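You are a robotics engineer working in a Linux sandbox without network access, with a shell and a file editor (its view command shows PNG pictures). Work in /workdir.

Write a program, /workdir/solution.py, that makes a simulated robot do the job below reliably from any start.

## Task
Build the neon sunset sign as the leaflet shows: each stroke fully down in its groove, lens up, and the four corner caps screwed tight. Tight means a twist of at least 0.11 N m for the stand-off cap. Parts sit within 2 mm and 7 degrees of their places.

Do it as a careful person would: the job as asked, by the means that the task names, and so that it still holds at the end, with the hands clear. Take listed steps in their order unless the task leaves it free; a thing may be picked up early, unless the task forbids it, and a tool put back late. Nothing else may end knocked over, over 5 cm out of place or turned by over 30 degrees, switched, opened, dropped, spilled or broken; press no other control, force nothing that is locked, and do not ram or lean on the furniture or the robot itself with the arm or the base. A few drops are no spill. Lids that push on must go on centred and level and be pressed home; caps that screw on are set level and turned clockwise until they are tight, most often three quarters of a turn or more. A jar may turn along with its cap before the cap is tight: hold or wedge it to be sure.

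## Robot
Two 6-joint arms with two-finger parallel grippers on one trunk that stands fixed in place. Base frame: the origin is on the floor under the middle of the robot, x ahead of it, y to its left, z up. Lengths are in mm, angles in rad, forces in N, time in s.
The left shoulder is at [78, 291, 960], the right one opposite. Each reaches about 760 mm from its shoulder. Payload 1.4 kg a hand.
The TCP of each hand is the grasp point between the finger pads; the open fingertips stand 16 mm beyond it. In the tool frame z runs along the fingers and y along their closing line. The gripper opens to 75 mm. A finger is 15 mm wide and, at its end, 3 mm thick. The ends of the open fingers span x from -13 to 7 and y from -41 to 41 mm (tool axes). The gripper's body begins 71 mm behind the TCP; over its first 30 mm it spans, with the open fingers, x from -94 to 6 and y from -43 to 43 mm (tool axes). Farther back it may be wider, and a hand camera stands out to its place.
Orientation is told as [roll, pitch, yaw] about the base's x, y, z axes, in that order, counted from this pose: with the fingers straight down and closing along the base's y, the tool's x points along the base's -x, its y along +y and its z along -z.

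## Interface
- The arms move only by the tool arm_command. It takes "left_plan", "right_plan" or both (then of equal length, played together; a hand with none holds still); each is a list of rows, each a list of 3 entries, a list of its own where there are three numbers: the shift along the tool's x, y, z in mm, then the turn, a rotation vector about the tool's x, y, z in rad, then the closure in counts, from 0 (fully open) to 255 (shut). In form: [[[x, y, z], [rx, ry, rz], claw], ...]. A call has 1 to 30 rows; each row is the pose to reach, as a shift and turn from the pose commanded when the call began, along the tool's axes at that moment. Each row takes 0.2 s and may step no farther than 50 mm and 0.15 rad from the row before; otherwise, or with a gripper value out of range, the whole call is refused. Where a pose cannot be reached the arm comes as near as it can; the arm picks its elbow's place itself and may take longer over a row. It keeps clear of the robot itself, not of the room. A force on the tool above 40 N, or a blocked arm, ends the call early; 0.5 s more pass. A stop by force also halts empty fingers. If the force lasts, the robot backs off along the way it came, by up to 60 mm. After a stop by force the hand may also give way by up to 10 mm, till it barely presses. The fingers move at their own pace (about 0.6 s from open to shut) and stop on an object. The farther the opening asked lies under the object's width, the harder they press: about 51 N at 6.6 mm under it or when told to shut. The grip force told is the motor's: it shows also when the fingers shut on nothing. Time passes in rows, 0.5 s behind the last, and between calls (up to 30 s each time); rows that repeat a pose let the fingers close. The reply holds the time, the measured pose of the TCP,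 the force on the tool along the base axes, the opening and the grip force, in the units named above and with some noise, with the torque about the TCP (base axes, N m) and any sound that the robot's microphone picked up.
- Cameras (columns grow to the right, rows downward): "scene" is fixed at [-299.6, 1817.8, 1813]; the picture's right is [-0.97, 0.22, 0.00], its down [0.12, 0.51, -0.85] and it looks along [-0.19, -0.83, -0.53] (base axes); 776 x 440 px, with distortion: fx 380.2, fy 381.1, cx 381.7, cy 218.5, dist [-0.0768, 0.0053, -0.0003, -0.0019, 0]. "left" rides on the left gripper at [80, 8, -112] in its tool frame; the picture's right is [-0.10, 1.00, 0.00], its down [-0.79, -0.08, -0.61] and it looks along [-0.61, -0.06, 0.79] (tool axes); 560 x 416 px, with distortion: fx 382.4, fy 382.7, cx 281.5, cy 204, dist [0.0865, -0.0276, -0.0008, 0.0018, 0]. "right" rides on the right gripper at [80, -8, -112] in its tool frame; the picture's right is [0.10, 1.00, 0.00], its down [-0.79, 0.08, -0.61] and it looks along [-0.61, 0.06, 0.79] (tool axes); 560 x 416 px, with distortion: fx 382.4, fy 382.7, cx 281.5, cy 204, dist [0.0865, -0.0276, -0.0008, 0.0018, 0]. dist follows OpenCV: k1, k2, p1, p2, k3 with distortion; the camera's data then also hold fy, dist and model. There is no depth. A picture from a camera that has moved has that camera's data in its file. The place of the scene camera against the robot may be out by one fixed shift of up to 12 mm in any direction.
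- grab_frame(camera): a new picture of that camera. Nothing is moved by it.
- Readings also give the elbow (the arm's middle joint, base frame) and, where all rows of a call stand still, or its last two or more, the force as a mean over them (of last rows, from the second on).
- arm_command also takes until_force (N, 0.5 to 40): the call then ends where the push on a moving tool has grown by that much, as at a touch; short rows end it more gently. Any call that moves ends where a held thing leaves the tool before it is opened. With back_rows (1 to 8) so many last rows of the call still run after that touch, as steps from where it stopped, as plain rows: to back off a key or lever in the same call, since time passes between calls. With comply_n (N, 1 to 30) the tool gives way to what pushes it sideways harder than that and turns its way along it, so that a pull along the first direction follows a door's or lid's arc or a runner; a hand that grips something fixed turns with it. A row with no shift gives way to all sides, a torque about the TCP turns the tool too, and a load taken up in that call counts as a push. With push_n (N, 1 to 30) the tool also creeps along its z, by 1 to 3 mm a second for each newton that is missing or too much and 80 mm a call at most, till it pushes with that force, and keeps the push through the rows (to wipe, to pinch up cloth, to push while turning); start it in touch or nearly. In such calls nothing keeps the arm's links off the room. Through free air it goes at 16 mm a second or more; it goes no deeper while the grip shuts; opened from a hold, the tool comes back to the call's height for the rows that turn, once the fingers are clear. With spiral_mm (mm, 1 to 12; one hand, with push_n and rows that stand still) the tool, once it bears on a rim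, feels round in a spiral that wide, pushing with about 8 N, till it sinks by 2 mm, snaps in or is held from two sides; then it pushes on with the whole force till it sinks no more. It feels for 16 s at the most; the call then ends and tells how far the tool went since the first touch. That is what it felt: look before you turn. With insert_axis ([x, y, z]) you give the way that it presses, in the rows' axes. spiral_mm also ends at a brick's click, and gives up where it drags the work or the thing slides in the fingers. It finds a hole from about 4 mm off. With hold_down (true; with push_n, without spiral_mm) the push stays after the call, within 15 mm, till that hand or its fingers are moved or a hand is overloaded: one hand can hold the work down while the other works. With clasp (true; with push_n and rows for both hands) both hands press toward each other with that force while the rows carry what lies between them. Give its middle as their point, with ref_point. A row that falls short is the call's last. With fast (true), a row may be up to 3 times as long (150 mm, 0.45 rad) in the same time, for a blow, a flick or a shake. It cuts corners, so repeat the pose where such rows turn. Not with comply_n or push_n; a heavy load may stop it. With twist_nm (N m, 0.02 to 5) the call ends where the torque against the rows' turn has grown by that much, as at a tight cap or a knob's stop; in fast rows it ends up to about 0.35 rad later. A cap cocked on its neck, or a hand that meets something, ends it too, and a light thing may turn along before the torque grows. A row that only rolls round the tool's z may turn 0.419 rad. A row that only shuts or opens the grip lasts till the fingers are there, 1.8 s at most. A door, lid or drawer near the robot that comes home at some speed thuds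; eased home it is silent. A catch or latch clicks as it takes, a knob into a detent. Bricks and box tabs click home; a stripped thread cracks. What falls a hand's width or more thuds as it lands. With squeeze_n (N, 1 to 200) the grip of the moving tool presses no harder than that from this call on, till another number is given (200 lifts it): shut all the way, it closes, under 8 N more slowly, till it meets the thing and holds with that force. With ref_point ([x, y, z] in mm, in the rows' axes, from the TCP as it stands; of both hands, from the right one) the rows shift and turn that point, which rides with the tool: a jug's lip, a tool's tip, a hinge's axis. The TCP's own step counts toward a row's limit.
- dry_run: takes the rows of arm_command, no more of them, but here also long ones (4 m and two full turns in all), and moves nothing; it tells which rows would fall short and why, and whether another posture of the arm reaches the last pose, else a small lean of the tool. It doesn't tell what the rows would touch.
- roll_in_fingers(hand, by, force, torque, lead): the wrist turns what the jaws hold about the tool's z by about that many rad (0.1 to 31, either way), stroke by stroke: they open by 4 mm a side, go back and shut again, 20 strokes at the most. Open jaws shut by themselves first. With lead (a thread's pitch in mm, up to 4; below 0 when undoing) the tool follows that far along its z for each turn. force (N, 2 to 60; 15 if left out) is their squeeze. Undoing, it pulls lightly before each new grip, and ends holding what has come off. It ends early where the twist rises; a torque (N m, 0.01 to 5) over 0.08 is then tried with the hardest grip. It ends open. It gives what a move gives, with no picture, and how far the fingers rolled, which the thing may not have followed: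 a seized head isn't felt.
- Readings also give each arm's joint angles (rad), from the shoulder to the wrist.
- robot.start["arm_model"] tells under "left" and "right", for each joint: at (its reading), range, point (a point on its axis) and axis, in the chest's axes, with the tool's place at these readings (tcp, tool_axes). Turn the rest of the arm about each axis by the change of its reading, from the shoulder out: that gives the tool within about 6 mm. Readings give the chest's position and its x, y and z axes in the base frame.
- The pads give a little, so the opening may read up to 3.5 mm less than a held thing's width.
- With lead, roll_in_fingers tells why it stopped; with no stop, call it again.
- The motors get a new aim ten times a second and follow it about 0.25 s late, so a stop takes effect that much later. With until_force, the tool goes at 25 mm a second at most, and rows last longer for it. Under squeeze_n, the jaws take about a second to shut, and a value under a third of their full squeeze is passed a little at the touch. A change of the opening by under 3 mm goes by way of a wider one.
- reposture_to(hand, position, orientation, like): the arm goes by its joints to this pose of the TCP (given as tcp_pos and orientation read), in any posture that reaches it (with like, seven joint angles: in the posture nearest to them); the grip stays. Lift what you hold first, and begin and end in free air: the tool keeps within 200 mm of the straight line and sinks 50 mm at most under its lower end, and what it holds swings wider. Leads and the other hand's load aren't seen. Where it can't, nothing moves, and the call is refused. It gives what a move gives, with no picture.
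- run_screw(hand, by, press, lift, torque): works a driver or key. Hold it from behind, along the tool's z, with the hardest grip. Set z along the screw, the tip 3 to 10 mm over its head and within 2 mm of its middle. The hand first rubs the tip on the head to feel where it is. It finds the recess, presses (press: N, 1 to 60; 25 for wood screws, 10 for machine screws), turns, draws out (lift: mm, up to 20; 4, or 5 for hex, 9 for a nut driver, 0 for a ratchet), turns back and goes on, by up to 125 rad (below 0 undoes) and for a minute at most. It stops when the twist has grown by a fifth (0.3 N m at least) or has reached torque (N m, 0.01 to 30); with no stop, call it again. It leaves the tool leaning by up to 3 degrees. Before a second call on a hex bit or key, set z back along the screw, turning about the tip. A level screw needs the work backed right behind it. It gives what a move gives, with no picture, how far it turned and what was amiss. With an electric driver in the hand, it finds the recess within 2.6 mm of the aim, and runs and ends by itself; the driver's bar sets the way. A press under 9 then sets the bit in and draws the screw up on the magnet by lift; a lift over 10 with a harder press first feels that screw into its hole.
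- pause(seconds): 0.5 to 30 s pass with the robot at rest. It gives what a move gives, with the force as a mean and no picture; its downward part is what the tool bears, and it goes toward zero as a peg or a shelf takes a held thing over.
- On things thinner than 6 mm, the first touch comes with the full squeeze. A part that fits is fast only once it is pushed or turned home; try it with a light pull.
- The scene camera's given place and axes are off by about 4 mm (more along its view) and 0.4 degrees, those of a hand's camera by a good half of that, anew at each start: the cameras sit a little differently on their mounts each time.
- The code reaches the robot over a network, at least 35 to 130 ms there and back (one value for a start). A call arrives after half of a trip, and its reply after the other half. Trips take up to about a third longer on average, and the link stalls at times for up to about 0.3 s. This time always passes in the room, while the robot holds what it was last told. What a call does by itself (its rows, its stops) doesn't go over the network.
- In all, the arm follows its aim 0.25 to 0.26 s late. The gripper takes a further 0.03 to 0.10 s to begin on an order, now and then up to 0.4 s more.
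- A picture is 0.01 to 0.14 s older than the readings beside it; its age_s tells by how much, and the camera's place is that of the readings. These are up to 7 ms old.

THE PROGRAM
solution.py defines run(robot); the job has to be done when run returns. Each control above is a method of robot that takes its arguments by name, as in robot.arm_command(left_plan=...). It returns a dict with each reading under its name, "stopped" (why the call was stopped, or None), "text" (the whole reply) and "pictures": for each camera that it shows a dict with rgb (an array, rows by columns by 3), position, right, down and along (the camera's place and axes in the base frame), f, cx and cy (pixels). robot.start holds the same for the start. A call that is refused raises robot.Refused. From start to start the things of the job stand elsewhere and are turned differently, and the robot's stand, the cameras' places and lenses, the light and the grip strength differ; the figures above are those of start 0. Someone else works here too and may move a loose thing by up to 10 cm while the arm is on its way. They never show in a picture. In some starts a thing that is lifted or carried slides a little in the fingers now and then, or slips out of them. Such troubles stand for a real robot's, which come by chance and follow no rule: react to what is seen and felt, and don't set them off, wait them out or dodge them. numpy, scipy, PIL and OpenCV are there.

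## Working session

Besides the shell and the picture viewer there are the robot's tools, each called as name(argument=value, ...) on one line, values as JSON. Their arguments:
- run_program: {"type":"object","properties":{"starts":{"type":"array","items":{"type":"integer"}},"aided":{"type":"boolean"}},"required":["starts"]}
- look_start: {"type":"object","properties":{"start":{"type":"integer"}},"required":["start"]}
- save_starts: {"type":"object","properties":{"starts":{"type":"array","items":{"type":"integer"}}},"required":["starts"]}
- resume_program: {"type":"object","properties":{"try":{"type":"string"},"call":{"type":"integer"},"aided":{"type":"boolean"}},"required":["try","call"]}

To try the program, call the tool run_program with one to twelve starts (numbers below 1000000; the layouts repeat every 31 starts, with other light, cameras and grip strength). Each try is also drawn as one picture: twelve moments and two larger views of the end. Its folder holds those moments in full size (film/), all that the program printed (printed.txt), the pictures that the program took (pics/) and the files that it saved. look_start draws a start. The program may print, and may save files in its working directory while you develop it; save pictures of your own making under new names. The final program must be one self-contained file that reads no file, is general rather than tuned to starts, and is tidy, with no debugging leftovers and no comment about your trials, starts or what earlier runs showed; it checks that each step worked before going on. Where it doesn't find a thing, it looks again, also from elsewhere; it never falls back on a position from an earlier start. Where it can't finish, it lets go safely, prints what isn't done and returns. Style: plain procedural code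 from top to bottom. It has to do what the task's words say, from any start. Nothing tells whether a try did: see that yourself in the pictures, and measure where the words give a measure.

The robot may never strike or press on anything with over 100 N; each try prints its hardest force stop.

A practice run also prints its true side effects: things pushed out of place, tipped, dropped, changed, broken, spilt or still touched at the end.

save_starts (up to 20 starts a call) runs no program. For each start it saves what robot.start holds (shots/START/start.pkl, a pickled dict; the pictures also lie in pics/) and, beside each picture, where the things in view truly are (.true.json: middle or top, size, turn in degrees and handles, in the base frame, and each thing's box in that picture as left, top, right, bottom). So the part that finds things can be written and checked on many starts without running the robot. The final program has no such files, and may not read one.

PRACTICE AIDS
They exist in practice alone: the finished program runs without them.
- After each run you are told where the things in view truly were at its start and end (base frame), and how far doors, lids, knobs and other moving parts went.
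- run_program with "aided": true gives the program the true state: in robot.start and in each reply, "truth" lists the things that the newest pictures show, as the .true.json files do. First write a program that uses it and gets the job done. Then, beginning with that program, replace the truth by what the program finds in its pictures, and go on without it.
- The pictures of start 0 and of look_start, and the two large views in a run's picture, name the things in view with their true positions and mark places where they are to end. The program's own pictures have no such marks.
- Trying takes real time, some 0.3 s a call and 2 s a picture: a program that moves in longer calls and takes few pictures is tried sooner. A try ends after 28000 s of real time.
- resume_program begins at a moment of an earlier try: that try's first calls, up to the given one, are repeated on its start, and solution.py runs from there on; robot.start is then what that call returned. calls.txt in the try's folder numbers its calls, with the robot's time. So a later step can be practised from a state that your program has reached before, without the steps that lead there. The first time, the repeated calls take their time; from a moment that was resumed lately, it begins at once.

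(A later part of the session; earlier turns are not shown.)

```bash
cd /workdir/dev; cat src/p1_geom.py src/p4_motion.py
```

```text
"""Builds the neon sunset sign: sixteen strokes into their grooves, then four screw caps.

The arms' readings are some degrees off, so the grooved board serves as a calibration
target.  Every grasp and every insertion is aimed with the hand's own camera and is
checked in a picture afterwards.  Lengths are in mm; poses are 4 x 4 matrices.
"""
import math

import cv2
import numpy as np
from scipy.optimize import least_squares
from scipy.spatial.transform import Rotation

# ---------------------------------------------------------------- poses

FINGERS_DOWN = np.diag([-1.0, 1.0, -1.0])


def pose(place=(0, 0, 0), turn=(0, 0, 0)):
    """The pose with this place and this rotation vector."""
    T = np.eye(4)
    T[:3, :3] = cv2.Rodrigues(np.array(turn, float))[0]
    T[:3, 3] = place
    return T


def flat_pose(x, y, z, yaw):
    return pose((x, y, z), (0, 0, yaw))


def inverse(T):
    out = np.eye(4)
    out[:3, :3] = T[:3, :3].T
    out[:3, 3] = -T[:3, 3] @ T[:3, :3]
    return out


def apply(T, points):
    return np.asarray(points, float) @ T[:3, :3].T + T[:3, 3]


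def turn_of(T):
    return Rotation.from_matrix(T[:3, :3]).as_rotvec()


def yaw_of(T):
    return math.atan2(T[1, 0], T[0, 0])


def lean_of(T):
    """The angle in degrees between a pose's z axis and the upright."""
    return math.degrees(math.acos(np.clip(T[2, 2], -1, 1)))


def wrap(angle):
    return (angle + math.pi) % (2 * math.pi) - math.pi


def norm(vectors):
    return np.linalg.norm(vectors, axis=-1)


def unit(vectors):
    return vectors / (norm(vectors)[..., None] + 1e-9)


def shifted(T, shift):
    return pose(shift) @ T


def raised(T, height):
    return shifted(T, (0, 0, height))


def turned(T, turn, about):
    """The pose T turned by a rotation vector (base axes) about a point."""
    return pose(about, turn) @ pose(-np.asarray(about, float)) @ T


def blend(A, B, share):
    step = inverse(A) @ B
    return A @ pose(step[:3, 3] * share, turn_of(step) * share)


def tool_pose(tip, yaw, tilt, side=0.0):
    """The TCP's pose with the fingertips at tip, leaning by tilt toward the heading yaw."""
    T = pose(tip, (0, 0, yaw)) @ pose(turn=(0, -tilt, 0)) @ pose(turn=(side, 0, 0))
    T[:3, :3] = T[:3, :3] @ FINGERS_DOWN
    return T @ pose(-TIP)


# ---------------------------------------------------------------- the kit

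TABLE_Z = 740.0
BOARD_Z = 770.0
BOARD_HALF = np.array([170.0, 120.0])
GROOVE_DEPTH = 4.4
GROOVE_HALF_WIDTH = 4.5
STUDS = np.array([[-153.0, -103.0], [153.0, -103.0], [-153.0, 103.0], [153.0, 103.0]])
STUD_HEIGHT = 9.7
CAP_RADIUS, CAP_TOP_RADIUS, CAP_HEIGHT = 11.4, 9.5, 14.0
STROKE_HEIGHT = 15.0
PROFILE = np.array([[3.2, 0], [4, 1.3], [4, 11], [3.46, 13], [2, 14.46], [0, 15],
                    [-2, 14.46], [-3.46, 13], [-4, 11], [-4, 1.3], [-3.2, 0]])
SUNK_PROFILE = np.vstack([[[3.9, 3.7], [4, 3.9]], PROFILE[2:-2], [[-4, 3.9], [-3.9, 3.7]]])


def rounded(corners, radius):
    """A polyline with its corners rounded."""
    corners = np.array(corners, float)
    line = [corners[0]]
    for a, b, c in zip(corners, corners[1:], corners[2:]):
        u, v = unit(a - b), unit(c - b)
        half = math.acos(u @ v) / 2
        middle = b + unit(u + v) * radius / math.sin(half)
        first = b + u * radius / math.tan(half) - middle
        sweep = (2 * half - math.pi) * np.sign(u[0] * v[1] - u[1] * v[0])
        angles = math.atan2(first[1], first[0]) + np.linspace(0, sweep, 9)
        line += list(middle + radius * np.c_[np.cos(angles), np.sin(angles)])
    return np.array(line + [corners[-1]])


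def wave(half_length, swing):
    x = np.linspace(-1, 1, 41)
    return np.c_[half_length * x, swing * np.sin(math.pi * x)]


def arc(radius):
    angles = np.linspace(math.pi + 0.012, -0.012, 41)
    return radius * np.c_[np.cos(angles), np.sin(angles)]


# Each groove's middle line; its stroke is half a millimetre shorter at either end.
LINES = {
    'sun': arc(35.9),
    'ray': np.array([[-17.5, 0], [17.5, 0]]),
    'hull': rounded([[-13.3, 22.5], [0, 0], [64.05, 0], [81.2, 21.85]], 9.9),
    'mainsail': rounded([[0, 74.45], [0, 0], [53.95, 0], [21.75, 58.35]], 7.3),
    'jib': rounded([[40.25, 60.4], [0, 0], [38.45, 0]], 7.1),
    'long wave': wave(40.35, 4.85),
    'short wave': wave(28.35, 3.4),
    'gull': rounded([[-21.45, 16.2], [0, 0], [21.45, 16.2]], 9.3),
}
LINE_MIDDLES = {kind: (line.min(0) + line.max(0)) / 2 for kind, line in LINES.items()}
REVERSIBLE = ('ray', 'long wave', 'short wave')

# The grooves in the leaflet's order: kind, x, y and degrees in the board's frame.
GROOVES = [
    ('sun', -65.9, -20.0, 0.1),
    ('ray', -134.45, 2.3, 162), ('ray', -108.25, 38.35, 126), ('ray', -65.9, 52.05, 90),
    ('ray', -23.6, 38.3, 54), ('ray', 2.55, 2.3, 18),
    ('hull', 59.25, -35.0, 0.4), ('mainsail', 96.05, 8.0, 0), ('jib', 36.05, 8.0, 0),
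    ('long wave', -99.8, -63.95, -0.35), ('long wave', 0.15, -63.95, -0.35),
    ('long wave', 100.1, -63.95, -0.35),
    ('short wave', -49.95, -97.95, -0.45), ('short wave', 49.95, -97.95, -0.45),
    ('gull', -110.65, 79.2, 8.1), ('gull', 6.5, 77.2, -10.0),
]


def line_length(kind):
    return norm(np.diff(LINES[kind], axis=0)).sum()


def along_line(kind, distances):
    """Points and tangents at these distances along a stroke, about the stroke's middle."""
    line = LINES[kind] - LINE_MIDDLES[kind]
    run = np.r_[0, np.cumsum(norm(np.diff(line, axis=0)))]

    def at(d):
        return np.c_[np.interp(d, run, line[:, 0]), np.interp(d, run, line[:, 1])]

    return at(distances), unit(at(distances + 1.0) - at(distances - 1.0))


def seat_of(groove):
    """The pose, in the board's frame, of a stroke that is fully down in this groove."""
    kind, x, y, degrees = GROOVES[groove]
    return flat_pose(x, y, -GROOVE_DEPTH, math.radians(degrees)) @ pose((*LINE_MIDDLES[kind], 0))


def stroke_mesh(kind, profile=PROFILE, spacing=2.5):
    """Rings of surface points along a stroke; the stroke's foot is at z = 0."""
    length = line_length(kind)
    points, tangents = along_line(kind, np.linspace(0.5, length - 0.5, int(length / spacing)))
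    across = tangents[:, ::-1] * [-1, 1]
    flat = points[:, None] + across[:, None] * profile[None, :, :1]
    return np.dstack([flat, np.broadcast_to(profile[:, 1], flat.shape[:2])])


def board_edges():
    """Points, outward normals and groove numbers (-1: the rim) of the board's edges."""
    points, normals, owners = [], [], []
    for groove, (kind, *_) in enumerate(GROOVES):
        length, seat = line_length(kind), seat_of(groove)
        middle, tangents = along_line(kind, np.linspace(2, length - 2, int(length / 3)))
        across = tangents[:, ::-1] * [-1, 1]
        ends, outward = along_line(kind, np.array([0, length]))
        outward = outward * [[-1], [1]]
        beside = 1.3 * outward[:, ::-1] * [-1, 1]
        local = np.vstack([middle + GROOVE_HALF_WIDTH * across, middle - GROOVE_HALF_WIDTH * across,
                           ends + beside, ends - beside])
        points.append(local @ seat[:2, :2].T + seat[:2, 3])
        normals.append(np.vstack([across, -across, outward, outward]) @ seat[:2, :2].T)
        owners += [groove] * len(local)
    run = np.linspace(-0.97, 0.97, 40)[:, None]
    for normal in np.array([[1.0, 0], [-1, 0], [0, 1], [0, -1]]):
        points.append((normal + run * normal[::-1]) * BOARD_HALF)
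        normals.append(np.tile(normal, (len(run), 1)))
        owners += [-1] * len(run)
    return np.vstack(points), np.vstack(normals), np.array(owners)


def cap_mesh():
    angles = np.linspace(0, 2 * math.pi, 16, endpoint=False)
    return np.array([np.c_[CAP_RADIUS * np.cos(angles), CAP_RADIUS * np.sin(angles), np.full(16, z)]
                     for z in (0, CAP_HEIGHT - 1)])


KINDS = [*LINES, 'cap']
MESHES = {**{kind: stroke_mesh(kind) for kind in LINES}, 'cap': cap_mesh()}
# A ray that has toppled lies with its lens toward y.
FALL = pose((0, -STROKE_HEIGHT / 2, 4), (-math.pi / 2, 0, 0))
MESHES['fallen ray'] = apply(FALL, MESHES['ray'])
EDGE_POINTS, EDGE_NORMALS, EDGE_OWNERS = board_edges()

# ---------------------------------------------------------------- the arms

HANDS = ('left', 'right')
SIDE = {'left': 1, 'right': -1}
OTHER = {'left': 'right', 'right': 'left'}
SHOULDER = {hand: np.array([60.0, 300.0 * SIDE[hand], 960.0]) for hand in HANDS}
UPPER_ARM, FOREARM, FOREARM_BEND = 264.0, math.hypot(245, 60), math.atan2(60, 245)
SHOULDER_REACH, WRIST_DROP = 20.0, 74.0
WRIST_IN_TOOL = np.array([-44.0, 0.0, -166.3])
JOINT_LOW = np.array([-2.58, -1.535, 0.035, -1.535, 0.035, -2.059])
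JOINT_HIGH = np.array([3.01, 2.059, 3.054, 1.535, 3.106, 2.059])
STRAIGHTEST_ELBOW = 0.41
JOINT_STIFFNESS = np.array([80.0, 80.0, 80.0, 10.0, 10.0, 10.0])
TIP = np.array([0.0, 0.0, 16.0])
FULL_OPENING = 75.0
# The plate that carries the arms, and the corners of the hand by which the robot keeps clear of it.
PLATE_FRONT, PLATE_HALF_WIDTH, PLATE_TOP = 173.0, 450.0, 842.0
HAND_CORNERS = np.array([(x, y, z, 1.0) for x in (-92, 2) for y in (-34, 34) for z in (-71, -86, -101)]
                        + [(x, y, z, 1.0) for x in (75, 100) for y in (-24, 24) for z in (-100, -134)])


def camera_mount(hand):
    T = pose((79.6, 7.8 * SIDE[hand], -112.2))
    ahead = unit(np.array([-0.6092, -0.0597 * SIDE[hand], 0.7907]))
    right = np.array([-0.0975 * SIDE[hand], 0.9952, 0.0])
    right = unit(right - ahead * (ahead @ right))
    T[:3, :3] = np.c_[right, np.cross(ahead, right), ahead]
    return T


MOUNT = {hand: camera_mount(hand) for hand in HANDS}


def forward(hand, joints):
    """The TCP's pose(s) at these joint angles."""
    q, s = np.asarray(joints, float), SIDE[hand]
    heading, elbow = -s * q[..., 0], q[..., 1] + q[..., 2] - FOREARM_BEND
    pitch = q[..., 1] + q[..., 2] + q[..., 3] - math.pi
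    out = (SHOULDER_REACH + UPPER_ARM * np.sin(q[..., 1]) + FOREARM * np.sin(elbow)
           - WRIST_DROP * np.sin(pitch))
    up = UPPER_ARM * np.cos(q[..., 1]) + FOREARM * np.cos(elbow) - WRIST_DROP * np.cos(pitch)
    wrist = np.stack([pitch, s * (q[..., 4] - math.pi / 2), s * q[..., 5]], -1)
    axes = (Rotation.from_rotvec(heading[..., None] * [0, 0, 1])
            * Rotation.from_euler('YXZ', wrist)).as_matrix() @ FINGERS_DOWN
    T = np.zeros(q.shape[:-1] + (4, 4))
    T[..., :3, :3], T[..., 3, 3] = axes, 1
    T[..., :3, 3] = (SHOULDER[hand] + np.stack([out * np.cos(heading), out * np.sin(heading), up], -1)
                     - axes @ WRIST_IN_TOOL)
    return T


def backward(hand, T):
    """The joint angles for the TCP's pose(s); out of reach, the elbow comes out straight."""
    s, axes = SIDE[hand], T[..., :3, :3] @ FINGERS_DOWN
    wrist = T[..., :3, 3] + T[..., :3, :3] @ WRIST_IN_TOOL - SHOULDER[hand]
    heading = np.arctan2(wrist[..., 1], wrist[..., 0])
    cos, sin = np.cos(heading)[..., None], np.sin(heading)[..., None]
    ahead = cos * axes[..., 0, :] + sin * axes[..., 1, :]
    beside = cos * axes[..., 1, :] - sin * axes[..., 0, :]
    pitch = np.arctan2(ahead[..., 2], axes[..., 2, 2])
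    out = np.hypot(wrist[..., 0], wrist[..., 1]) - SHOULDER_REACH + WRIST_DROP * np.sin(pitch)
    up = wrist[..., 2] + WRIST_DROP * np.cos(pitch)
    span = np.hypot(out, up)
    at_shoulder = (UPPER_ARM ** 2 + span ** 2 - FOREARM ** 2) / (2 * UPPER_ARM * span)
    at_elbow = (UPPER_ARM ** 2 + FOREARM ** 2 - span ** 2) / (2 * UPPER_ARM * FOREARM)
    shoulder = math.pi / 2 - np.arctan2(up, out) - np.arccos(np.clip(at_shoulder, -1, 1))
    elbow = math.pi + FOREARM_BEND - np.arccos(np.clip(at_elbow, -1, 1))
    return np.stack([-s * heading, shoulder, elbow, pitch - shoulder - elbow + math.pi,
                     math.pi / 2 - s * np.arcsin(np.clip(beside[..., 2], -1, 1)),
                     s * np.arctan2(beside[..., 0], beside[..., 1])], -1)


# ---------------------------------------------------------------- what is known

# An arm's errors: six joint offsets, its base's shift, its camera's shift and turn, the sag of
# three joints and its base's lean.
ERROR_SPREAD = np.r_[np.radians([2, 2, 2, 4, 4, 6]), [2, 2, 2], [2.5, 2.5, 2.5],
                     np.radians([0.3, 0.3, 0.3]), np.radians([0.15, 0.3, 0.2, 0.4])]
USUAL_SAG = np.radians([0.22, 0.35, 0.25])
USUAL_LEAN = math.radians(-0.75)
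WRIST_PLAY = math.radians(0.1)

ARM = {}
WORLD = {}


def joint_errors(errors, joints):
    """How far the joints truly stand from their readings."""
    q = np.asarray(joints, float)
    upper, fore = np.sin(q[..., 1]), np.sin(q[..., 1] + q[..., 2] - FOREARM_BEND)
    wrist = np.sin(q[..., 1] + q[..., 2] + q[..., 3]) + 0.12 * np.cos(q[..., 5])
    sideways = np.cos(q[..., 4]) - 0.25 * np.sin(q[..., 5])
    off = np.zeros(q.shape) + errors[:6]
    off[..., 1:4] += (errors[15:18] + USUAL_SAG) * np.stack(
        [1.3 * upper + fore + 0.3 * wrist - 1.7, 1.7 * fore + 0.6 * wrist - 1.6, 1.6 * wrist], -1)
    off[..., 3] += WRIST_PLAY * np.tanh(wrist / 0.07)
    off[..., 4] += WRIST_PLAY * np.tanh(sideways / 0.08)
    return off


def base_error(hand, errors):
    return turned(pose(errors[6:9]), (0, errors[18] + USUAL_LEAN, 0), SHOULDER[hand])


def true_pose(hand, joints, errors=None):
    """Where the TCP truly is at these joint readings."""
    errors = ARM[hand]['errors'] if errors is None else errors
    return base_error(hand, errors) @ forward(hand, joints + joint_errors(errors, joints))


def true_joints(hand, T):
    return backward(hand, inverse(base_error(hand, ARM[hand]['errors'])) @ T)


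def readings_of(hand, joints):
    errors = ARM[hand]['errors']
    return joints - joint_errors(errors, joints - joint_errors(errors, joints - errors[:6]))


def readings_for(hand, T):
    """The joint readings at which the TCP truly has the pose(s) T."""
    return readings_of(hand, true_joints(hand, T))


def true_mount(hand, errors=None):
    errors = ARM[hand]['errors'] if errors is None else errors
    return shifted(MOUNT[hand], errors[9:12]) @ pose(turn=errors[12:15])


def ease(hand, T):
    """The room, in rad, that the joints have at the pose(s) T; below 0 it is out of reach."""
    joints = true_joints(hand, T)
    read = readings_of(hand, joints)
    room = np.minimum(read - JOINT_LOW, JOINT_HIGH - read).min(-1)
    elbow = np.minimum(read[..., 2], joints[..., 2])
    x, y, z, _ = np.moveaxis(forward(hand, read) @ HAND_CORNERS.T, -2, 0)
    gap = np.max([x - PLATE_FRONT, np.abs(y) - PLATE_HALF_WIDTH, z - PLATE_TOP - 12], 0).min(-1)
    return np.min([room - 0.05, (elbow - 0.42) / 2, (2.75 - elbow) / 2, (gap - 2) / 120], 0)

# ---------------------------------------------------------------- moving

SHUT = 255


def claw_for(width):
    return int(np.clip(round(SHUT * (1 - width / FULL_OPENING)), 0, SHUT))


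def take_readings(reply):
    for hand in HANDS:
        T = pose(reply[hand + '_tcp_pos'])
        T[:3, :3] = Rotation.from_euler('xyz', reply[hand + '_orientation']).as_matrix() @ FINGERS_DOWN
        ARM[hand].update(read=T, joints=backward(hand, T), width=reply[hand + '_width'])
    WORLD['time'] = reply['t']  #DBG
    WORLD['reply'] = {k: v for k, v in reply.items() if k not in ('pictures', 'truth')}  #DBG


def tool(hand):
    """Where the TCP is."""
    return true_pose(hand, ARM[hand]['joints'])


def aim(hand):
    """Where the TCP was last told to be."""
    return true_pose(hand, backward(hand, ARM[hand]['aim']))


def within_a_row(A, B):
    step = inverse(A) @ B
    return max(norm(step[:3, 3]) / 48, norm(turn_of(step)) / 0.14)


def drive(hand, path, claw=None, **options):
    """Plays a list of true poses; True where it ran to its end."""
    arm = ARM[hand]
    arm['claw'] = arm['claw'] if claw is None else claw
    aims, rows = [arm['aim']] + list(forward(hand, readings_for(hand, np.array(path)))), []
    for A, B in zip(aims, aims[1:]):
        count = max(1, math.ceil(within_a_row(A, B) / (3 if options.get('fast') else 1)))
        rows += [blend(A, B, (i + 1) / count) for i in range(count)]
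    while rows:
        steps = [inverse(arm['aim']) @ T for T in rows[:30]]
        count = next((i for i, step in enumerate(steps) if norm(turn_of(step)) > 2.7), len(steps))
        plan = [[step[:3, 3].tolist(), turn_of(step).tolist(), arm['claw']] for step in steps[:count]]
        arm['aim'], rows = rows[count - 1], rows[count:]
        reply = WORLD['robot'].arm_command(**{hand + '_plan': plan}, **options)
        take_readings(reply)
        trace('drive', reply, plan)  #DBG
        if reply['stopped'] or 'out of reach' in reply['text']:
            log('STOPPED', reply['stopped'])  #DBG
            arm.update(aim=arm['read'], adrift=True)
            return False
    return True


def anchor(hand):
    """After a stop the arm's own aim isn't known; in free air this sets it anew."""
    arm, robot = ARM[hand], WORLD['robot']
    if arm['adrift']:
        angles = Rotation.from_matrix(arm['aim'][:3, :3] @ FINGERS_DOWN).as_euler('xyz')
        try:
            reply = robot.reposture_to(hand=hand, position=arm['aim'][:3, 3].tolist(), orientation=angles.tolist(),
                                       like=np.insert(arm['joints'], 2, 0).tolist())
        except robot.Refused:
            log('REFUSED anchor')  #DBG
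            return
        take_readings(reply)
        trace('anchor', reply, None)  #DBG
        arm['adrift'] = False


def set_grip(hand, width, **options):
    return drive(hand, [aim(hand)], claw_for(width), **options)


def unload(hand):
    """Takes all but a little of the push off the tool; slowly, or the arm would spring up."""
    start, now = aim(hand), tool(hand)
    end = pushing(hand, now, apply(now, TIP), (0, 0, -0.6), 0)
    drive(hand, [blend(start, end, share) for share in (0.22, 0.44, 0.62, 0.77, 0.88, 0.96, 1)])


def rise(hand, height):
    return drive(hand, [within_reach(hand, raised(tool(hand), share * height + 3)) for share in (0, 0.15, 0.4, 0.7, 1)])


def lag_of(hand):
    """How far the joints' aims lie beyond the joints."""
    return backward(hand, ARM[hand]['aim']) - ARM[hand]['joints']


def pushing(hand, T, point, force, lag):
    """The aim at which the soft arm, with its tool held at the pose T, pushes with a force at a point."""
    joints = readings_for(hand, T)
    local = inverse(true_pose(hand, joints)) @ [*point, 1]
    levers = (true_pose(hand, joints + 0.001 * np.eye(6)) @ local)[:, :3] - point
    joints = joints + lag + levers @ force / JOINT_STIFFNESS
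    joints[2] = max(joints[2], STRAIGHTEST_ELBOW)
    return true_pose(hand, np.clip(joints, JOINT_LOW + 0.01, JOINT_HIGH - 0.01))


def miss_of(hand, goal):
    """How far the fingertips are from their place at the goal, and the turn that is left."""
    now = tool(hand)
    return apply(goal, TIP) - apply(now, TIP), turn_of(goal @ inverse(now))


def settle(hand, goal, level, height, turn=0.02, tries=6):
    """Creeps up to a pose until it is within these distances of it, sideways and in height."""
    for attempt in range(tries + 1):
        shift, twist = miss_of(hand, goal)
        log('  settle', shift, np.degrees(twist))  #DBG
        beside = norm(shift[:2]) > level or norm(twist) > turn
        if attempt == tries or not beside and abs(shift[2]) < height:
            return not beside and abs(shift[2]) < height
        # Small corrections to the side would upset the height, through the joints' friction.
        end = goal if beside or norm(shift) > 8 else raised(tool(hand), shift[2])
        start, end = aim(hand), pushing(hand, end, end[:3, 3], np.zeros(3), lag_of(hand))
        shares = (0.35, 0.62, 0.82, 0.94, 1) if norm(shift) > 8 else (0.5, 0.85, 1)
        if not drive(hand, [blend(start, end, share) for share in shares]):
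            return False


def look(hand):
    """A new view from this hand's camera."""
    reply = WORLD['robot'].grab_frame(camera=hand)
    view = make_view(hand, reply['pictures'][hand], ARM[hand]['joints'], ARM[hand]['width'])
    WORLD['truth'] = reply.get('truth')  #DBG
    keep_view(view, reply['pictures'][hand])  #DBG
    return view


def swing(hand, start, end):
    """Poses along the joints' own way from start to end, nowhere lower than the straight line."""
    first, last = readings_for(hand, start), readings_for(hand, end)
    fine = true_pose(hand, first + np.linspace(0, 1, 11)[:, None] * (last - first))
    count = math.ceil(10.5 * max(within_a_row(A, B) for A, B in zip(fine, fine[1:])) + 1e-6)
    shares = np.linspace(0, 1, count + 1)[1:]
    path = true_pose(hand, first + shares[:, None] * (last - first))
    path[:, 2, 3] = np.maximum(path[:, 2, 3], start[2, 3] + shares * (end[2, 3] - start[2, 3]))
    return list(path)
```

```bash
cd /workdir/dev; cat src/p2_board.py src/p3_parts.py
```

```text
# ---------------------------------------------------------------- pictures

def make_view(hand, picture, joints, width):
    """A hand camera's picture with its lens and with the camera's pose by the calibration."""
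    rgb = np.ascontiguousarray(picture['rgb'])
    view = {
        'hand': hand, 'joints': joints, 'width': width, 'rgb': rgb,
        'smooth': cv2.GaussianBlur(rgb.astype(np.float32), (0, 0), 0.6),
        'lens': np.array([[picture['f'], 0, picture['cx']],
                          [0, picture.get('fy', picture['f']), picture['cy']], [0, 0, 1]]),
        'dist': np.array(picture.get('dist', np.zeros(5)), float),
        'camera': true_pose(hand, joints) @ true_mount(hand),
    }
    view['free'] = free_of_hand(view)
    return view


def to_pixels(view, points):
    """The pixels of points that are given in the camera's frame."""
    depth = np.maximum(points[..., 2], 1e-3)
    x, y = points[..., 0] / depth, points[..., 1] / depth
    k1, k2, p1, p2, k3 = view['dist']
    r2 = np.minimum(x * x + y * y, 2.0)
    radial = 1 + r2 * (k1 + r2 * (k2 + r2 * k3))
    x, y = np.clip(x, -5, 5), np.clip(y, -5, 5)
    lens = view['lens']
    return np.stack([lens[0, 0] * (x * radial + 2 * p1 * x * y + p2 * (r2 + 2 * x * x)) + lens[0, 2],
                     lens[1, 1] * (y * radial + p1 * (r2 + 2 * y * y) + 2 * p2 * x * y) + lens[1, 2]], -1)


def project(view, points, camera=None):
    return to_pixels(view, apply(inverse(view['camera'] if camera is None else camera), points))


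def on_level(view, pixels, height):
    """Where the lines of sight through these pixels meet the level at this height."""
    flat = cv2.undistortPoints(np.asarray(pixels, float).reshape(-1, 1, 2), view['lens'], view['dist'])
    sight = np.c_[flat[:, 0], np.ones(len(flat))] @ view['camera'][:3, :3].T
    eye = view['camera'][:3, 3]
    return eye + sight * ((height - eye[2]) / np.minimum(sight[:, 2], -1e-3))[:, None]


def at_pixels(mask, pixels):
    """A mask's values at these pixels; False outside of the picture."""
    x, y = np.rint(pixels[..., 0]).astype(int), np.rint(pixels[..., 1]).astype(int)
    inside = (x >= 0) & (y >= 0) & (x < mask.shape[1]) & (y < mask.shape[0])
    return inside & (mask[np.clip(y, 0, mask.shape[0] - 1), np.clip(x, 0, mask.shape[1] - 1)] > 0)


def sample(image, pixels):
    """A picture's values at a two-dimensional array of pixels."""
    pixels = pixels.astype(np.float32)
    return cv2.remap(image, pixels[..., 0], pixels[..., 1], cv2.INTER_LINEAR, borderMode=cv2.BORDER_REPLICATE)


def fill_hull(mask, pixels):
    cv2.fillConvexPoly(mask, cv2.convexHull(np.int32(np.rint(pixels * 16))), 1, shift=4)


# A finger's cross-sections from its tip back: z, front x, back x, thickness.
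FINGER = np.array([[16, 5.7, -5, 3.0], [-3, 5.7, -19, 5.5], [-18, 5.7, -30, 10.5], [-45, 6, -55, 21.0],
                   [-62, 6, -80, 25.0], [-72, 6, -94, 25.0]])
BODY_ROW = 320


def finger_points(width, side):
    return np.array([[[x, side * (0.507 * width + y), z] for x in (front, back) for y in (0, thick)]
                     for z, front, back, thick in FINGER])


def free_of_hand(view):
    """The pixels that neither the hand itself nor the arms' plate hides."""
    rows, columns = view['rgb'].shape[:2]
    grid = np.dstack(np.meshgrid(np.arange(2, columns, 4), np.arange(2, rows, 4)))
    places = on_level(view, grid, min(PLATE_TOP, view['camera'][2, 3] - 1)).reshape(*grid.shape[:2], 3)
    hidden = np.uint8((places[..., 0] < PLATE_FRONT - 8) & (np.abs(places[..., 1]) < PLATE_HALF_WIDTH)
                      & (view['camera'][2, 3] > PLATE_TOP))
    hidden = cv2.resize(hidden, (columns, rows), interpolation=cv2.INTER_NEAREST)
    for side in (1, -1):
        pixels = project(view, finger_points(view['width'], side), true_mount(view['hand']))
        for near, far in zip(pixels, pixels[1:]):
            fill_hull(hidden, np.vstack([near, far]))
    hidden[BODY_ROW:] = 1
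    margin = 7 if len(ARM[view['hand']]['sights']) >= 5 else 21
    free = 1 - cv2.dilate(hidden, np.ones((margin, margin), np.uint8))
    free[:2], free[:, :2], free[:, -2:] = 0, 0, 0
    return free


def peaks(strength, offsets, reach):
    """For each row of edge strengths the offset of the best edge, and that edge's strength."""
    best = np.argmax(strength * np.exp(-0.5 * (offsets / reach) ** 2), 1)
    inner = (best > 0) & (best < len(offsets) - 1)
    best, rows = np.clip(best, 1, len(offsets) - 2), np.arange(len(best))
    before, top, after = strength[rows, best - 1], strength[rows, best], strength[rows, best + 1]
    fine = np.clip(0.5 * (before - after) / np.minimum(before - 2 * top + after, -1e-6), -1, 1)
    return offsets[best] + fine * (offsets[1] - offsets[0]), top * inner


def robust_step(jacobian, misses, scale, stiffness=0.0, pull=0.0):
    """A least-squares step that disregards outliers, and the information behind it."""
    step = np.zeros(jacobian.shape[1])
    for _ in range(5):
        weights = 1 / (1 + ((misses + jacobian @ step) / scale) ** 2)
        information = jacobian.T @ (weights[:, None] * jacobian)
        step = -np.linalg.solve(information + stiffness + 1e-6 * np.eye(len(step)),
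                                jacobian.T @ (weights * misses) + pull)
    return step, information


def edge_jacobian(view, relative, points, normals):
    """How pixels move along their normals as the points' frame shifts and turns in itself."""
    base = to_pixels(view, apply(relative, points))
    steps = np.diag([0.1] * 3 + [0.001] * 3)
    moved = [to_pixels(view, apply(relative @ pose(s[:3], s[3:]), points)) for s in steps]
    return np.stack([((m - base) * normals).sum(1) / s.sum() for m, s in zip(moved, steps)], 1)


# ---------------------------------------------------------------- the board

def board_outline(eye):
    """The board's edges that show from this place: points, outward normals, and +1 where the inside is brighter."""
    slope = ((eye[:2] - EDGE_POINTS) * EDGE_NORMALS).sum(1) / eye[2]
    empty, wall = (EDGE_OWNERS >= 0) & ~np.isin(EDGE_OWNERS, list(WORLD['filled'])), np.abs(slope) * GROOVE_DEPTH
    floor = empty & (wall < 2 * GROOVE_HALF_WIDTH - 2.5)
    # A groove has a bright floor and dark walls; of the board's rim only the far side is sharp.
    sorts = [(floor & (slope >= 0), 0, 1), (floor & (slope < 0), -GROOVE_DEPTH, 1),
             (empty & (slope < 0) & (wall > 3), 0, -1), (empty & (slope > 0) & (wall > 2 * GROOVE_HALF_WIDTH), 0, -1),
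             ((EDGE_OWNERS < 0) & (slope < 0), 0, -1)]
    points, normals, signs = (np.concatenate(column) for column in zip(*[
        (np.c_[EDGE_POINTS[chosen], np.full(chosen.sum(), z)], EDGE_NORMALS[chosen], np.full(chosen.sum(), sign))
        for chosen, z, sign in sorts]))
    return points, np.c_[normals, np.zeros(len(normals))], signs


def measure_board(view, relative, reach, free):
    """Board edges in the picture: their points, pixel normals and how far off they lie."""
    points, outward, signs = board_outline(inverse(relative)[:3, 3])
    pixels = to_pixels(view, apply(relative, points))
    tangents = to_pixels(view, apply(relative, points + np.cross(outward, [0, 0, 0.5]))) - pixels
    normals = unit(tangents[:, ::-1] * [1, -1])
    scale = ((to_pixels(view, apply(relative, points + outward)) - pixels) * normals).sum(1)
    seen = (apply(relative, points)[:, 2] > 30) & at_pixels(free, pixels) & (np.abs(scale) > 0.5)
    if seen.sum() < 5:
        return None
    points, pixels, normals = points[seen], pixels[seen], (normals * np.sign(scale)[:, None])[seen]
    offsets = np.arange(-reach - 1, reach + 1.01, 0.5)
    profile = np.sqrt(sample(view['smooth'], pixels[:, None] + normals[:, None] * offsets[:, None]).mean(2))
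    off, strength = peaks((profile[:, :-2] - profile[:, 2:]) * signs[seen, None], offsets[1:-1], reach)
    found = strength > 0.28
    return points[found], normals[found], off[found], seen.sum()


ANYWHERE = np.diag([0.002] * 3 + [100.0] * 3)


def fit_board(view, relative, reaches=(8, 5, 3, 2, 2), stiffness=None):
    """Refines the board's pose in the camera's frame by its edges and its strokes; None if unseen."""
    bare, moved, strokes = view['free'].copy(), np.zeros(6), []
    for groove in sorted(WORLD['filled'], key=lambda groove: norm((relative @ seat_of(groove))[:3, 3])):
        strokes.append((GROOVES[groove][0], seat_of(groove), bare.copy()))
        bare[silhouette(view, GROOVES[groove][0], view['camera'] @ relative @ seat_of(groove), 3) > 0] = 0
    for reach in reaches:
        edges = measure_board(view, relative, reach, bare)
        found = [(*edges, np.ones(len(edges[0])))] if edges else []
        for kind, seat, free in strokes:
            edges = measure_thing(view, kind, relative @ seat, reach + 1, free, sunk=True)
            if edges:
                # A stroke has some play in its groove, which counts for more from close by.
                play = 1 + 220 / norm(apply(relative @ seat, edges[0][::2]))
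                found.append((apply(seat, edges[0][::2]), edges[1][::2], edges[2][::2], edges[3] / 2, play))
        if sum(len(edges[0]) for edges in found) < 15:
            return None
        points, normals, off, play = (np.concatenate([edges[k] for edges in found]) for k in (0, 1, 2, 4))
        jacobian, off = edge_jacobian(view, relative, points, normals) / play[:, None], off / play
        step, information = robust_step(jacobian, -off, max(reach / 5, 0.6), ANYWHERE if stiffness is None else stiffness,
                                        0 if stiffness is None else stiffness @ moved)
        relative, moved = relative @ pose(step[:3], step[3:]), moved + step
    hits = int((np.abs(jacobian @ step - off) < 0.8).sum())
    return {'relative': relative, 'information': information, 'hits': hits,
            'share': hits / sum(edges[3] for edges in found)}


def groove_template(yaw):
    image = np.zeros((140, 140), np.float32)
    for groove, (kind, *_) in enumerate(GROOVES):
        line = apply(pose(turn=(0, 0, yaw)) @ seat_of(groove), MESHES[kind][:, 5])[:, :2]
        cv2.polylines(image, [np.int32((line + 210) / 3 * 8)], False, 1, 2, shift=3)
    image = cv2.GaussianBlur(image, (0, 0), 1.2)
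    return image - cv2.GaussianBlur(image, (0, 0), 4)


def search_board(view, middle, span, yaws):
    """Looks for the grooves' pattern within span of a place, at these yaws."""
    run = np.arange(-span - 210, span + 210, 3.0)
    x, y = np.meshgrid(middle[0] + run, middle[1] + run)
    begun = bool(WORLD['filled'])
    pixels = project(view, np.dstack([x, y, np.full_like(x, BOARD_Z + 3 * begun)]))
    above = (np.max if begun else np.min)(sample(view['smooth'], pixels), 2)
    ground = cv2.morphologyEx(above, cv2.MORPH_OPEN, np.ones((6 + 2 * begun,) * 2, np.uint8))
    ridges = np.clip((above - ground) / (ground + 10), 0, 0.8) * at_pixels(view['free'], pixels)
    guesses = []
    for yaw in yaws:
        _, score, _, (col, row) = cv2.minMaxLoc(
            cv2.matchTemplate(ridges.astype(np.float32), groove_template(yaw), cv2.TM_CCORR))
        guesses.append((score, x[0, col] + 210, y[row, 0] + 210, yaw))
    fits = [fit_board(view, inverse(view['camera']) @ flat_pose(x, y, BOARD_Z, yaw), (12, 10, 8, 6, 4, 3, 2, 2))
            for _, x, y, yaw in sorted(guesses, reverse=True)[:6]]
    return max(filter(sound_fit, fits), key=lambda fit: fit['hits'], default=None)


def sound_fit(fit):
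    return fit is not None and fit['hits'] >= 60 and fit['share'] > 0.5


# ---------------------------------------------------------------- calibration

def record_board(view, fit):
    """Keeps a sight of the board for the calibration."""
    middle = apply(inverse(fit['relative']) @ inverse(MOUNT[view['hand']]), TIP)
    carry = np.eye(6)
    carry[:3, 3:] = -np.cross(np.eye(3), middle)
    spread = (carry @ np.linalg.inv(fit['information'] / 0.5 ** 2 + 1e-6 * np.eye(6)) @ carry.T
              + np.diag([0.6 ** 2] * 3 + [0.002 ** 2] * 3))
    ARM[view['hand']]['sights'].append({'joints': view['joints'], 'relative': fit['relative'] @ pose(middle),
                                        'middle': middle, 'whiten': np.linalg.inv(np.linalg.cholesky(spread))})


def stacked(records):
    return {key: np.array([record[key] for record in records]) for key in records[0]} if records else None


def softened(misses, scale):
    return (misses / (1 + (misses ** 2).sum(1, keepdims=True) / scale) ** 0.25).ravel()


def calibrate(marks=()):
    """Fits both arms' errors and the board's place to the sights of the board and of loose things."""
    count = len(ERROR_SPREAD)
    sights = {hand: stacked(ARM[hand]['sights']) for hand in HANDS}
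    marks = {hand: stacked([mark for mark in marks if mark['hand'] == hand]) for hand in HANDS}

    def misses(x):
        from_board = inverse(flat_pose(x[-3], x[-2], BOARD_Z, x[-1] / 200))
        out, places, things = [x[:-3]], [], []
        for hand, errors in zip(HANDS, x[:-3].reshape(2, count) * ERROR_SPREAD):
            mount = true_mount(hand, errors)
            if sights[hand]:
                gap = from_board @ true_pose(hand, sights[hand]['joints'], errors) @ mount @ sights[hand]['relative']
                miss = np.c_[gap[:, :3, 3] - sights[hand]['middle'], Rotation.from_matrix(gap[:, :3, :3]).as_rotvec()]
                out.append(softened(np.einsum('nij,nj->ni', sights[hand]['whiten'], miss), 40))
            if marks[hand]:
                cameras = true_pose(hand, marks[hand]['joints'], errors) @ mount
                eyes, lines = cameras[:, :3, 3], np.einsum('nij,nj->ni', cameras[:, :3, :3], marks[hand]['line'])
                places += list(eyes + lines * ((marks[hand]['height'] - eyes[:, 2]) / lines[:, 2])[:, None])
                things += list(marks[hand]['thing'])
        if places:
            same = np.equal.outer(things, things)
            out.append(softened((places - same @ places / same.sum(1)[:, None])[:, :2] / 1.2, 6))
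        return np.concatenate(out)

    board = WORLD['board']
    start = np.r_[ARM['left']['errors'] / ERROR_SPREAD, ARM['right']['errors'] / ERROR_SPREAD,
                  board[:2, 3], 200 * yaw_of(board)]
    x = least_squares(misses, start, max_nfev=8).x
    for hand, errors in zip(HANDS, x[:-3].reshape(2, count) * ERROR_SPREAD):
        ARM[hand]['errors'] = errors
    WORLD['board'] = flat_pose(x[-3], x[-2], BOARD_Z, x[-1] / 200)
    WORLD['misses'] = misses(x)  #DBG

# ---------------------------------------------------------------- colours

COLOUR_OF = {'sun': 'orange', 'ray': 'yellow', 'hull': 'red', 'mainsail': 'white', 'jib': 'pink',
             'long wave': 'blue', 'short wave': 'green', 'gull': 'white', 'cap': 'white', 'fallen ray': 'yellow'}

# Each colour's log ratios of red to green and of green to blue, less those of the table's wood.
HUES = [('wood', 0, 0), ('wood', 0.05, 0.1), ('yellow', 0.02, 0.65), ('yellow', 0.07, 1.3),
        ('orange', 0.45, 0.45), ('orange', 0.62, 0.85), ('red', 0.85, -0.2), ('red', 1.1, -0.08),
        ('pink', 0.45, -0.58), ('pink', 0.62, -0.58), ('blue', -0.62, -0.74), ('blue', -0.82, -0.82),
        ('green', -0.85, 0.06), ('green', -1.08, 0.18), ('white', -0.16, -0.26),
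        ('other', -0.27, -0.62), ('other', -1.3, -0.4)]
COLOURS = sorted({name for name, *_ in HUES})


def hue_table():
    a, b = np.meshgrid(np.arange(-100, 101) / 50, np.arange(-100, 101) / 50, indexing='ij')
    nearest = np.argmin([np.hypot(a - hue_a, b - hue_b) for _, hue_a, hue_b in HUES], 0)
    return np.array([COLOURS.index(name) for name, *_ in HUES], np.uint8)[nearest]


HUE_TABLE = hue_table()


def log_ratios(image):
    logs = np.log(image + 2)
    return logs[..., 0] - logs[..., 1], logs[..., 1] - logs[..., 2]


def learn_wood(hand, rgb):
    """Takes the table's colour, as this hand's camera shows it, from a picture with enough of it."""
    image = cv2.blur(rgb.astype(np.float32), (3, 3))
    a, b = log_ratios(image)
    wood = (image[..., 1] > 70) & (a > 0.05) & (a < 0.35) & (b > 0.2) & (b < 0.55)
    if wood.mean() > 0.2:
        ARM[hand]['wood'] = np.median(image[wood], 0)


def colour_mask(view, colour):
    if 'colours' not in view:
        wood = ARM[view['hand']]['wood']
        a, b = (np.clip(np.rint((ratio - own) * 50), -100, 100).astype(int) + 100
                for ratio, own in zip(log_ratios(view['smooth']), log_ratios(wood)))
        bright = view['smooth'].max(2) > 0.3 * wood.max()
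        view['colours'] = np.where(bright, HUE_TABLE[a, b], COLOURS.index('other'))
    return np.uint8(view['colours'] == COLOURS.index(colour))


# ---------------------------------------------------------------- outlines

def stroke_creases(mesh):
    """Points on a stroke's mesh edges, their directions, and the normals of the faces beside them."""
    around = np.roll(mesh, -1, 1) - mesh
    along = np.diff(mesh, axis=0)
    faces = unit(np.cross(around[:-1], along))
    creases = [np.dstack([mesh[:-1] + along / 2, unit(along), faces, np.roll(faces, 1, 1)]).reshape(-1, 12)]
    for end, outward in ((0, -unit(along[0].mean(0))), (-1, unit(along[-1].mean(0)))):
        for corner, edge, face in zip(mesh[end], around[end], faces[end]):
            count = max(1, round(norm(edge) / 1.6))
            creases += [np.r_[corner + edge * (k + 0.5) / count, unit(edge), face, outward] for k in range(count)]
    return np.vstack(creases).reshape(-1, 4, 3)


def cap_creases():
    """The rim of a cap's bright top, in the form of a stroke's creases."""
    angles = np.linspace(0, 2 * math.pi, 40, endpoint=False)
    out = np.c_[np.cos(angles), np.sin(angles), np.zeros(40)]
    up = np.tile([0, 0, 1.0], (40, 1))
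    return np.stack([CAP_TOP_RADIUS * out + CAP_HEIGHT * up, np.cross(up, out),
                     up + 0.01 * out, 0.01 * out - up], 1)


CREASES = {kind: stroke_creases(mesh) for kind, mesh in MESHES.items() if kind != 'cap'}
CREASES['cap'] = cap_creases()
SUNK_CREASES = {kind: stroke_creases(stroke_mesh(kind, SUNK_PROFILE)) for kind in LINES}


def silhouette(view, kind, T, margin=0):
    """The pixels that a thing covers at the pose T."""
    mask = np.zeros(view['free'].shape, np.uint8)
    points = apply(inverse(view['camera']) @ T, MESHES[kind])
    pixels = to_pixels(view, points)
    if points[..., 2].min() > 20 and at_pixels(view['free'], pixels).any():
        for near, far in zip(pixels, pixels[1:]):
            fill_hull(mask, np.vstack([near, far]))
    return cv2.dilate(mask, np.ones((2 * margin + 1,) * 2, np.uint8)) if margin else mask


def measure_thing(view, kind, relative, reach, free, sunk=False):
    """A thing's outline in the picture: its points, pixel normals and how far off they lie."""
    points, directions, one, other = (SUNK_CREASES if sunk else CREASES)[kind].transpose(1, 0, 2)
    sight = inverse(relative)[:3, 3] - points
    pixels = to_pixels(view, apply(relative, points))
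    seen = (((one * sight).sum(1) > 0) != ((other * sight).sum(1) > 0)) & at_pixels(free, pixels)
    if seen.sum() < 8:
        return None
    points, pixels, outward = points[seen], pixels[seen], unit(one + other)[seen]
    tangents = to_pixels(view, apply(relative, points + 0.5 * directions[seen])) - pixels
    normals = unit(tangents[:, ::-1] * [1, -1])
    normals *= np.sign(((to_pixels(view, apply(relative, points + 0.5 * outward)) - pixels) * normals).sum(1))[:, None]
    offsets = np.arange(-reach - 3, reach + 3.01, 0.5)
    places = pixels[:, None] + normals[:, None] * offsets[:, None]
    profile = sample(view['smooth'], places)
    own = sample(colour_mask(view, COLOUR_OF[kind]).astype(np.float32), places)
    change, inside = profile[:, 5:-3] - profile[:, 3:-5], unit(profile[:, :-8])
    # A change of shade counts for less than a change of hue.
    shade = (change * inside).sum(2) * (0.2 if COLOUR_OF[kind] == 'white' else 0.9) ** 0.5
    strength = np.sqrt(np.maximum((change ** 2).sum(2) - shade ** 2, 0))
    if kind == 'cap':
        bluish = profile[..., 2] - 0.4 * profile[..., 0]
        strength = np.maximum(bluish[:, 3:-5] - bluish[:, 5:-3], 0) * (0.1 + own[:, :-8])
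    else:
        strength *= cv2.blur(np.clip(own[:, :-8] - own[:, 8:], 0, 1), (3, 1))
    off, strength = peaks(strength, offsets[4:-4], reach)
    found = (strength > 3) & at_pixels(free, pixels + normals * off[:, None])
    return points[found], normals[found], off[found], seen.sum()


def stiffness_about(T, frame, spread):
    """How firmly the pose T is believed in, from its spread along and about another frame's axes."""
    relative = inverse(frame) @ T
    carry = np.zeros((6, 6))
    carry[:3, :3] = carry[3:, 3:] = relative[:3, :3]
    carry[:3, 3:] = np.cross(np.eye(3), relative[:3, 3]) @ relative[:3, :3]
    return carry.T @ np.diag(1 / np.square(spread)) @ carry


LYING_FLAT = np.diag(1 / np.square([30, 30, 0.05, 0.002, 0.002, 1.0]))


def fit_thing(view, kind, T, stiffness=LYING_FLAT, reaches=(6, 4, 3, 2), free=None, sunk=False):
    """Refines a thing's pose by its outline; None where it isn't seen."""
    free = view['free'] if free is None else free
    relative, moved = inverse(view['camera']) @ T, np.zeros(6)
    for reach in reaches:
        edges = measure_thing(view, kind, relative, reach, free, sunk)
        if edges is None or len(edges[0]) < 8:
            return None
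        points, normals, off, tried = edges
        jacobian = edge_jacobian(view, relative, points, normals)
        step, information = robust_step(jacobian, -off, reach / 3, stiffness, stiffness @ moved)
        relative, moved = relative @ pose(step[:3], step[3:]), moved + step
    misses = np.minimum(np.abs(jacobian @ step - off), 1.5)
    hits = int((misses < 1.0).sum())
    return {'kind': kind, 'pose': view['camera'] @ relative, 'hits': hits, 'share': hits / tried,
            'miss': (misses.sum() + 1.5 * (tried - len(misses))) / tried}


def overlap(view, kind, T, free=None):
    """How well a thing's silhouette and the patch of its colour agree, and how much of it is in sight."""
    free = view['free'] if free is None else free
    if kind == 'cap':
        whole = np.zeros(free.shape, np.uint8)
        fill_hull(whole, project(view, apply(T, CREASES['cap'][:, 0])))
    else:
        whole = silhouette(view, kind, T)
    own = colour_mask(view, COLOUR_OF[kind]) & free
    near = own & cv2.dilate(whole, np.ones((13, 13), np.uint8))
    return ((whole & own).sum() / max(((whole & free) | near).sum(), 1), (whole & free).sum() / max(whole.sum(), 1))


def ray_fit(view, kind, T, stiffness=LYING_FLAT, yaws=(0, math.pi)):
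    """The best fit of an upright or a fallen ray about the pose T, or None."""
    fits = filter(None, [fit_thing(view, kind, T @ flat_pose(0, aside, 0, yaw), stiffness, (10, 7, 5, 3, 2))
                         for aside in (-5, 0, 5) for yaw in yaws])
    return min(fits, key=lambda fit: fit['miss'], default=None)


# ---------------------------------------------------------------- finding loose things

CELL = 1.5


def flat_guesses(view, kind, middle, level):
    """The likeliest upright poses of a stroke whose colour shows round this place."""
    run = np.arange(-66, 67) * CELL
    x, y = np.meshgrid(middle[0] + run, middle[1] + run)
    pixels = project(view, np.dstack([x, y, np.full_like(x, level + 8)]))
    votes = at_pixels(view['free'], pixels) * (2.0 * at_pixels(colour_mask(view, COLOUR_OF[kind]), pixels) - 1)
    eye = view['camera'][:3, 3]
    parallax = (middle[:2] - eye[:2]) / (eye[2] - level - 8)
    half = min(52, int((norm(MESHES[kind][..., :2]).max() + 8 * norm(parallax)) / CELL) + 3)
    guesses = []
    for yaw in np.radians(np.arange(0, 180 if kind in REVERSIBLE else 360, 8)):
        line = apply(pose(turn=(0, 0, yaw)), MESHES[kind][:, 5])[:, :2]
        template = np.zeros((2 * half + 1,) * 2, np.float32)
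        cv2.polylines(template, [np.int32(((line + parallax * z) / CELL + half) * 8) for z in (-6, -2, 1, 4)],
                      False, 1, 4, shift=3)
        _, score, _, (col, row) = cv2.minMaxLoc(cv2.matchTemplate(np.float32(votes), template, cv2.TM_CCORR))
        guesses.append((score / template.sum(), score, x[0, col + half], y[row + half, 0], yaw))
    guesses.sort(key=lambda guess: -guess[1])
    best = guesses[:1] + [guess for guess in guesses if abs(wrap(guess[4] - guesses[0][4])) > 0.3][:1]
    return [flat_pose(x, y, level, yaw) for share, _, x, y, yaw in best if share > 0.2]


def patches(view, colour, level):
    """The middles and lengths, on a level, of the patches of a colour that are of a part's size."""
    mask = cv2.morphologyEx(colour_mask(view, colour) & view['free'], cv2.MORPH_OPEN, np.ones((3, 3), np.uint8))
    count, labels, stats, _ = cv2.connectedComponentsWithStats(mask)
    found = []
    for label in np.nonzero(stats[1:, cv2.CC_STAT_AREA] >= 30)[0] + 1:
        points = on_level(view, np.argwhere(labels == label)[::3, ::-1], level + 8)
        middle, length = points.mean(0), np.ptp(points, axis=0).max()
        sight = middle - view['camera'][:3, 3]
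        if 8 < length < 150 and norm(sight) < 600 and norm(sight[:2]) < -1.7 * sight[2]:
            found.append((middle, length))
    return found


def find_things(view, kinds, level=TABLE_Z, where=lambda place: True):
    """The things of these kinds that stand upright on a level in this view."""
    found = []
    for colour in sorted({COLOUR_OF[kind] for kind in kinds}):
        for middle, length in patches(view, colour, level):
            fits = []
            for kind in kinds:
                if COLOUR_OF[kind] != colour or not where(middle) or kind == 'cap' and length > 40:
                    continue
                if kind == 'cap':
                    top = on_level(view, project(view, middle), level + CAP_HEIGHT)[0]
                    fits.append(fit_thing(view, kind, flat_pose(top[0], top[1], level, 0)))
                elif kind == 'fallen ray':
                    fits += [ray_fit(view, kind, guess) for guess in flat_guesses(view, 'ray', middle, level)]
                else:
                    fits += [fit_thing(view, kind, guess) for guess in flat_guesses(view, kind, middle, level)]
            fits = [fit for fit in fits if fit and where(fit['pose'][:3, 3] + [0, 0, 8])]
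            for fit in fits:
                fit['match'], fit['sight'] = overlap(view, fit['kind'], fit['pose'])
                fit['score'] = fit['match'] * fit['share'] * fit['sight'] ** 0.3
            best = max(fits, key=lambda fit: fit['score'], default=None)
            if best and best['score'] > 0.25:
                found.append(best)
    return found
```

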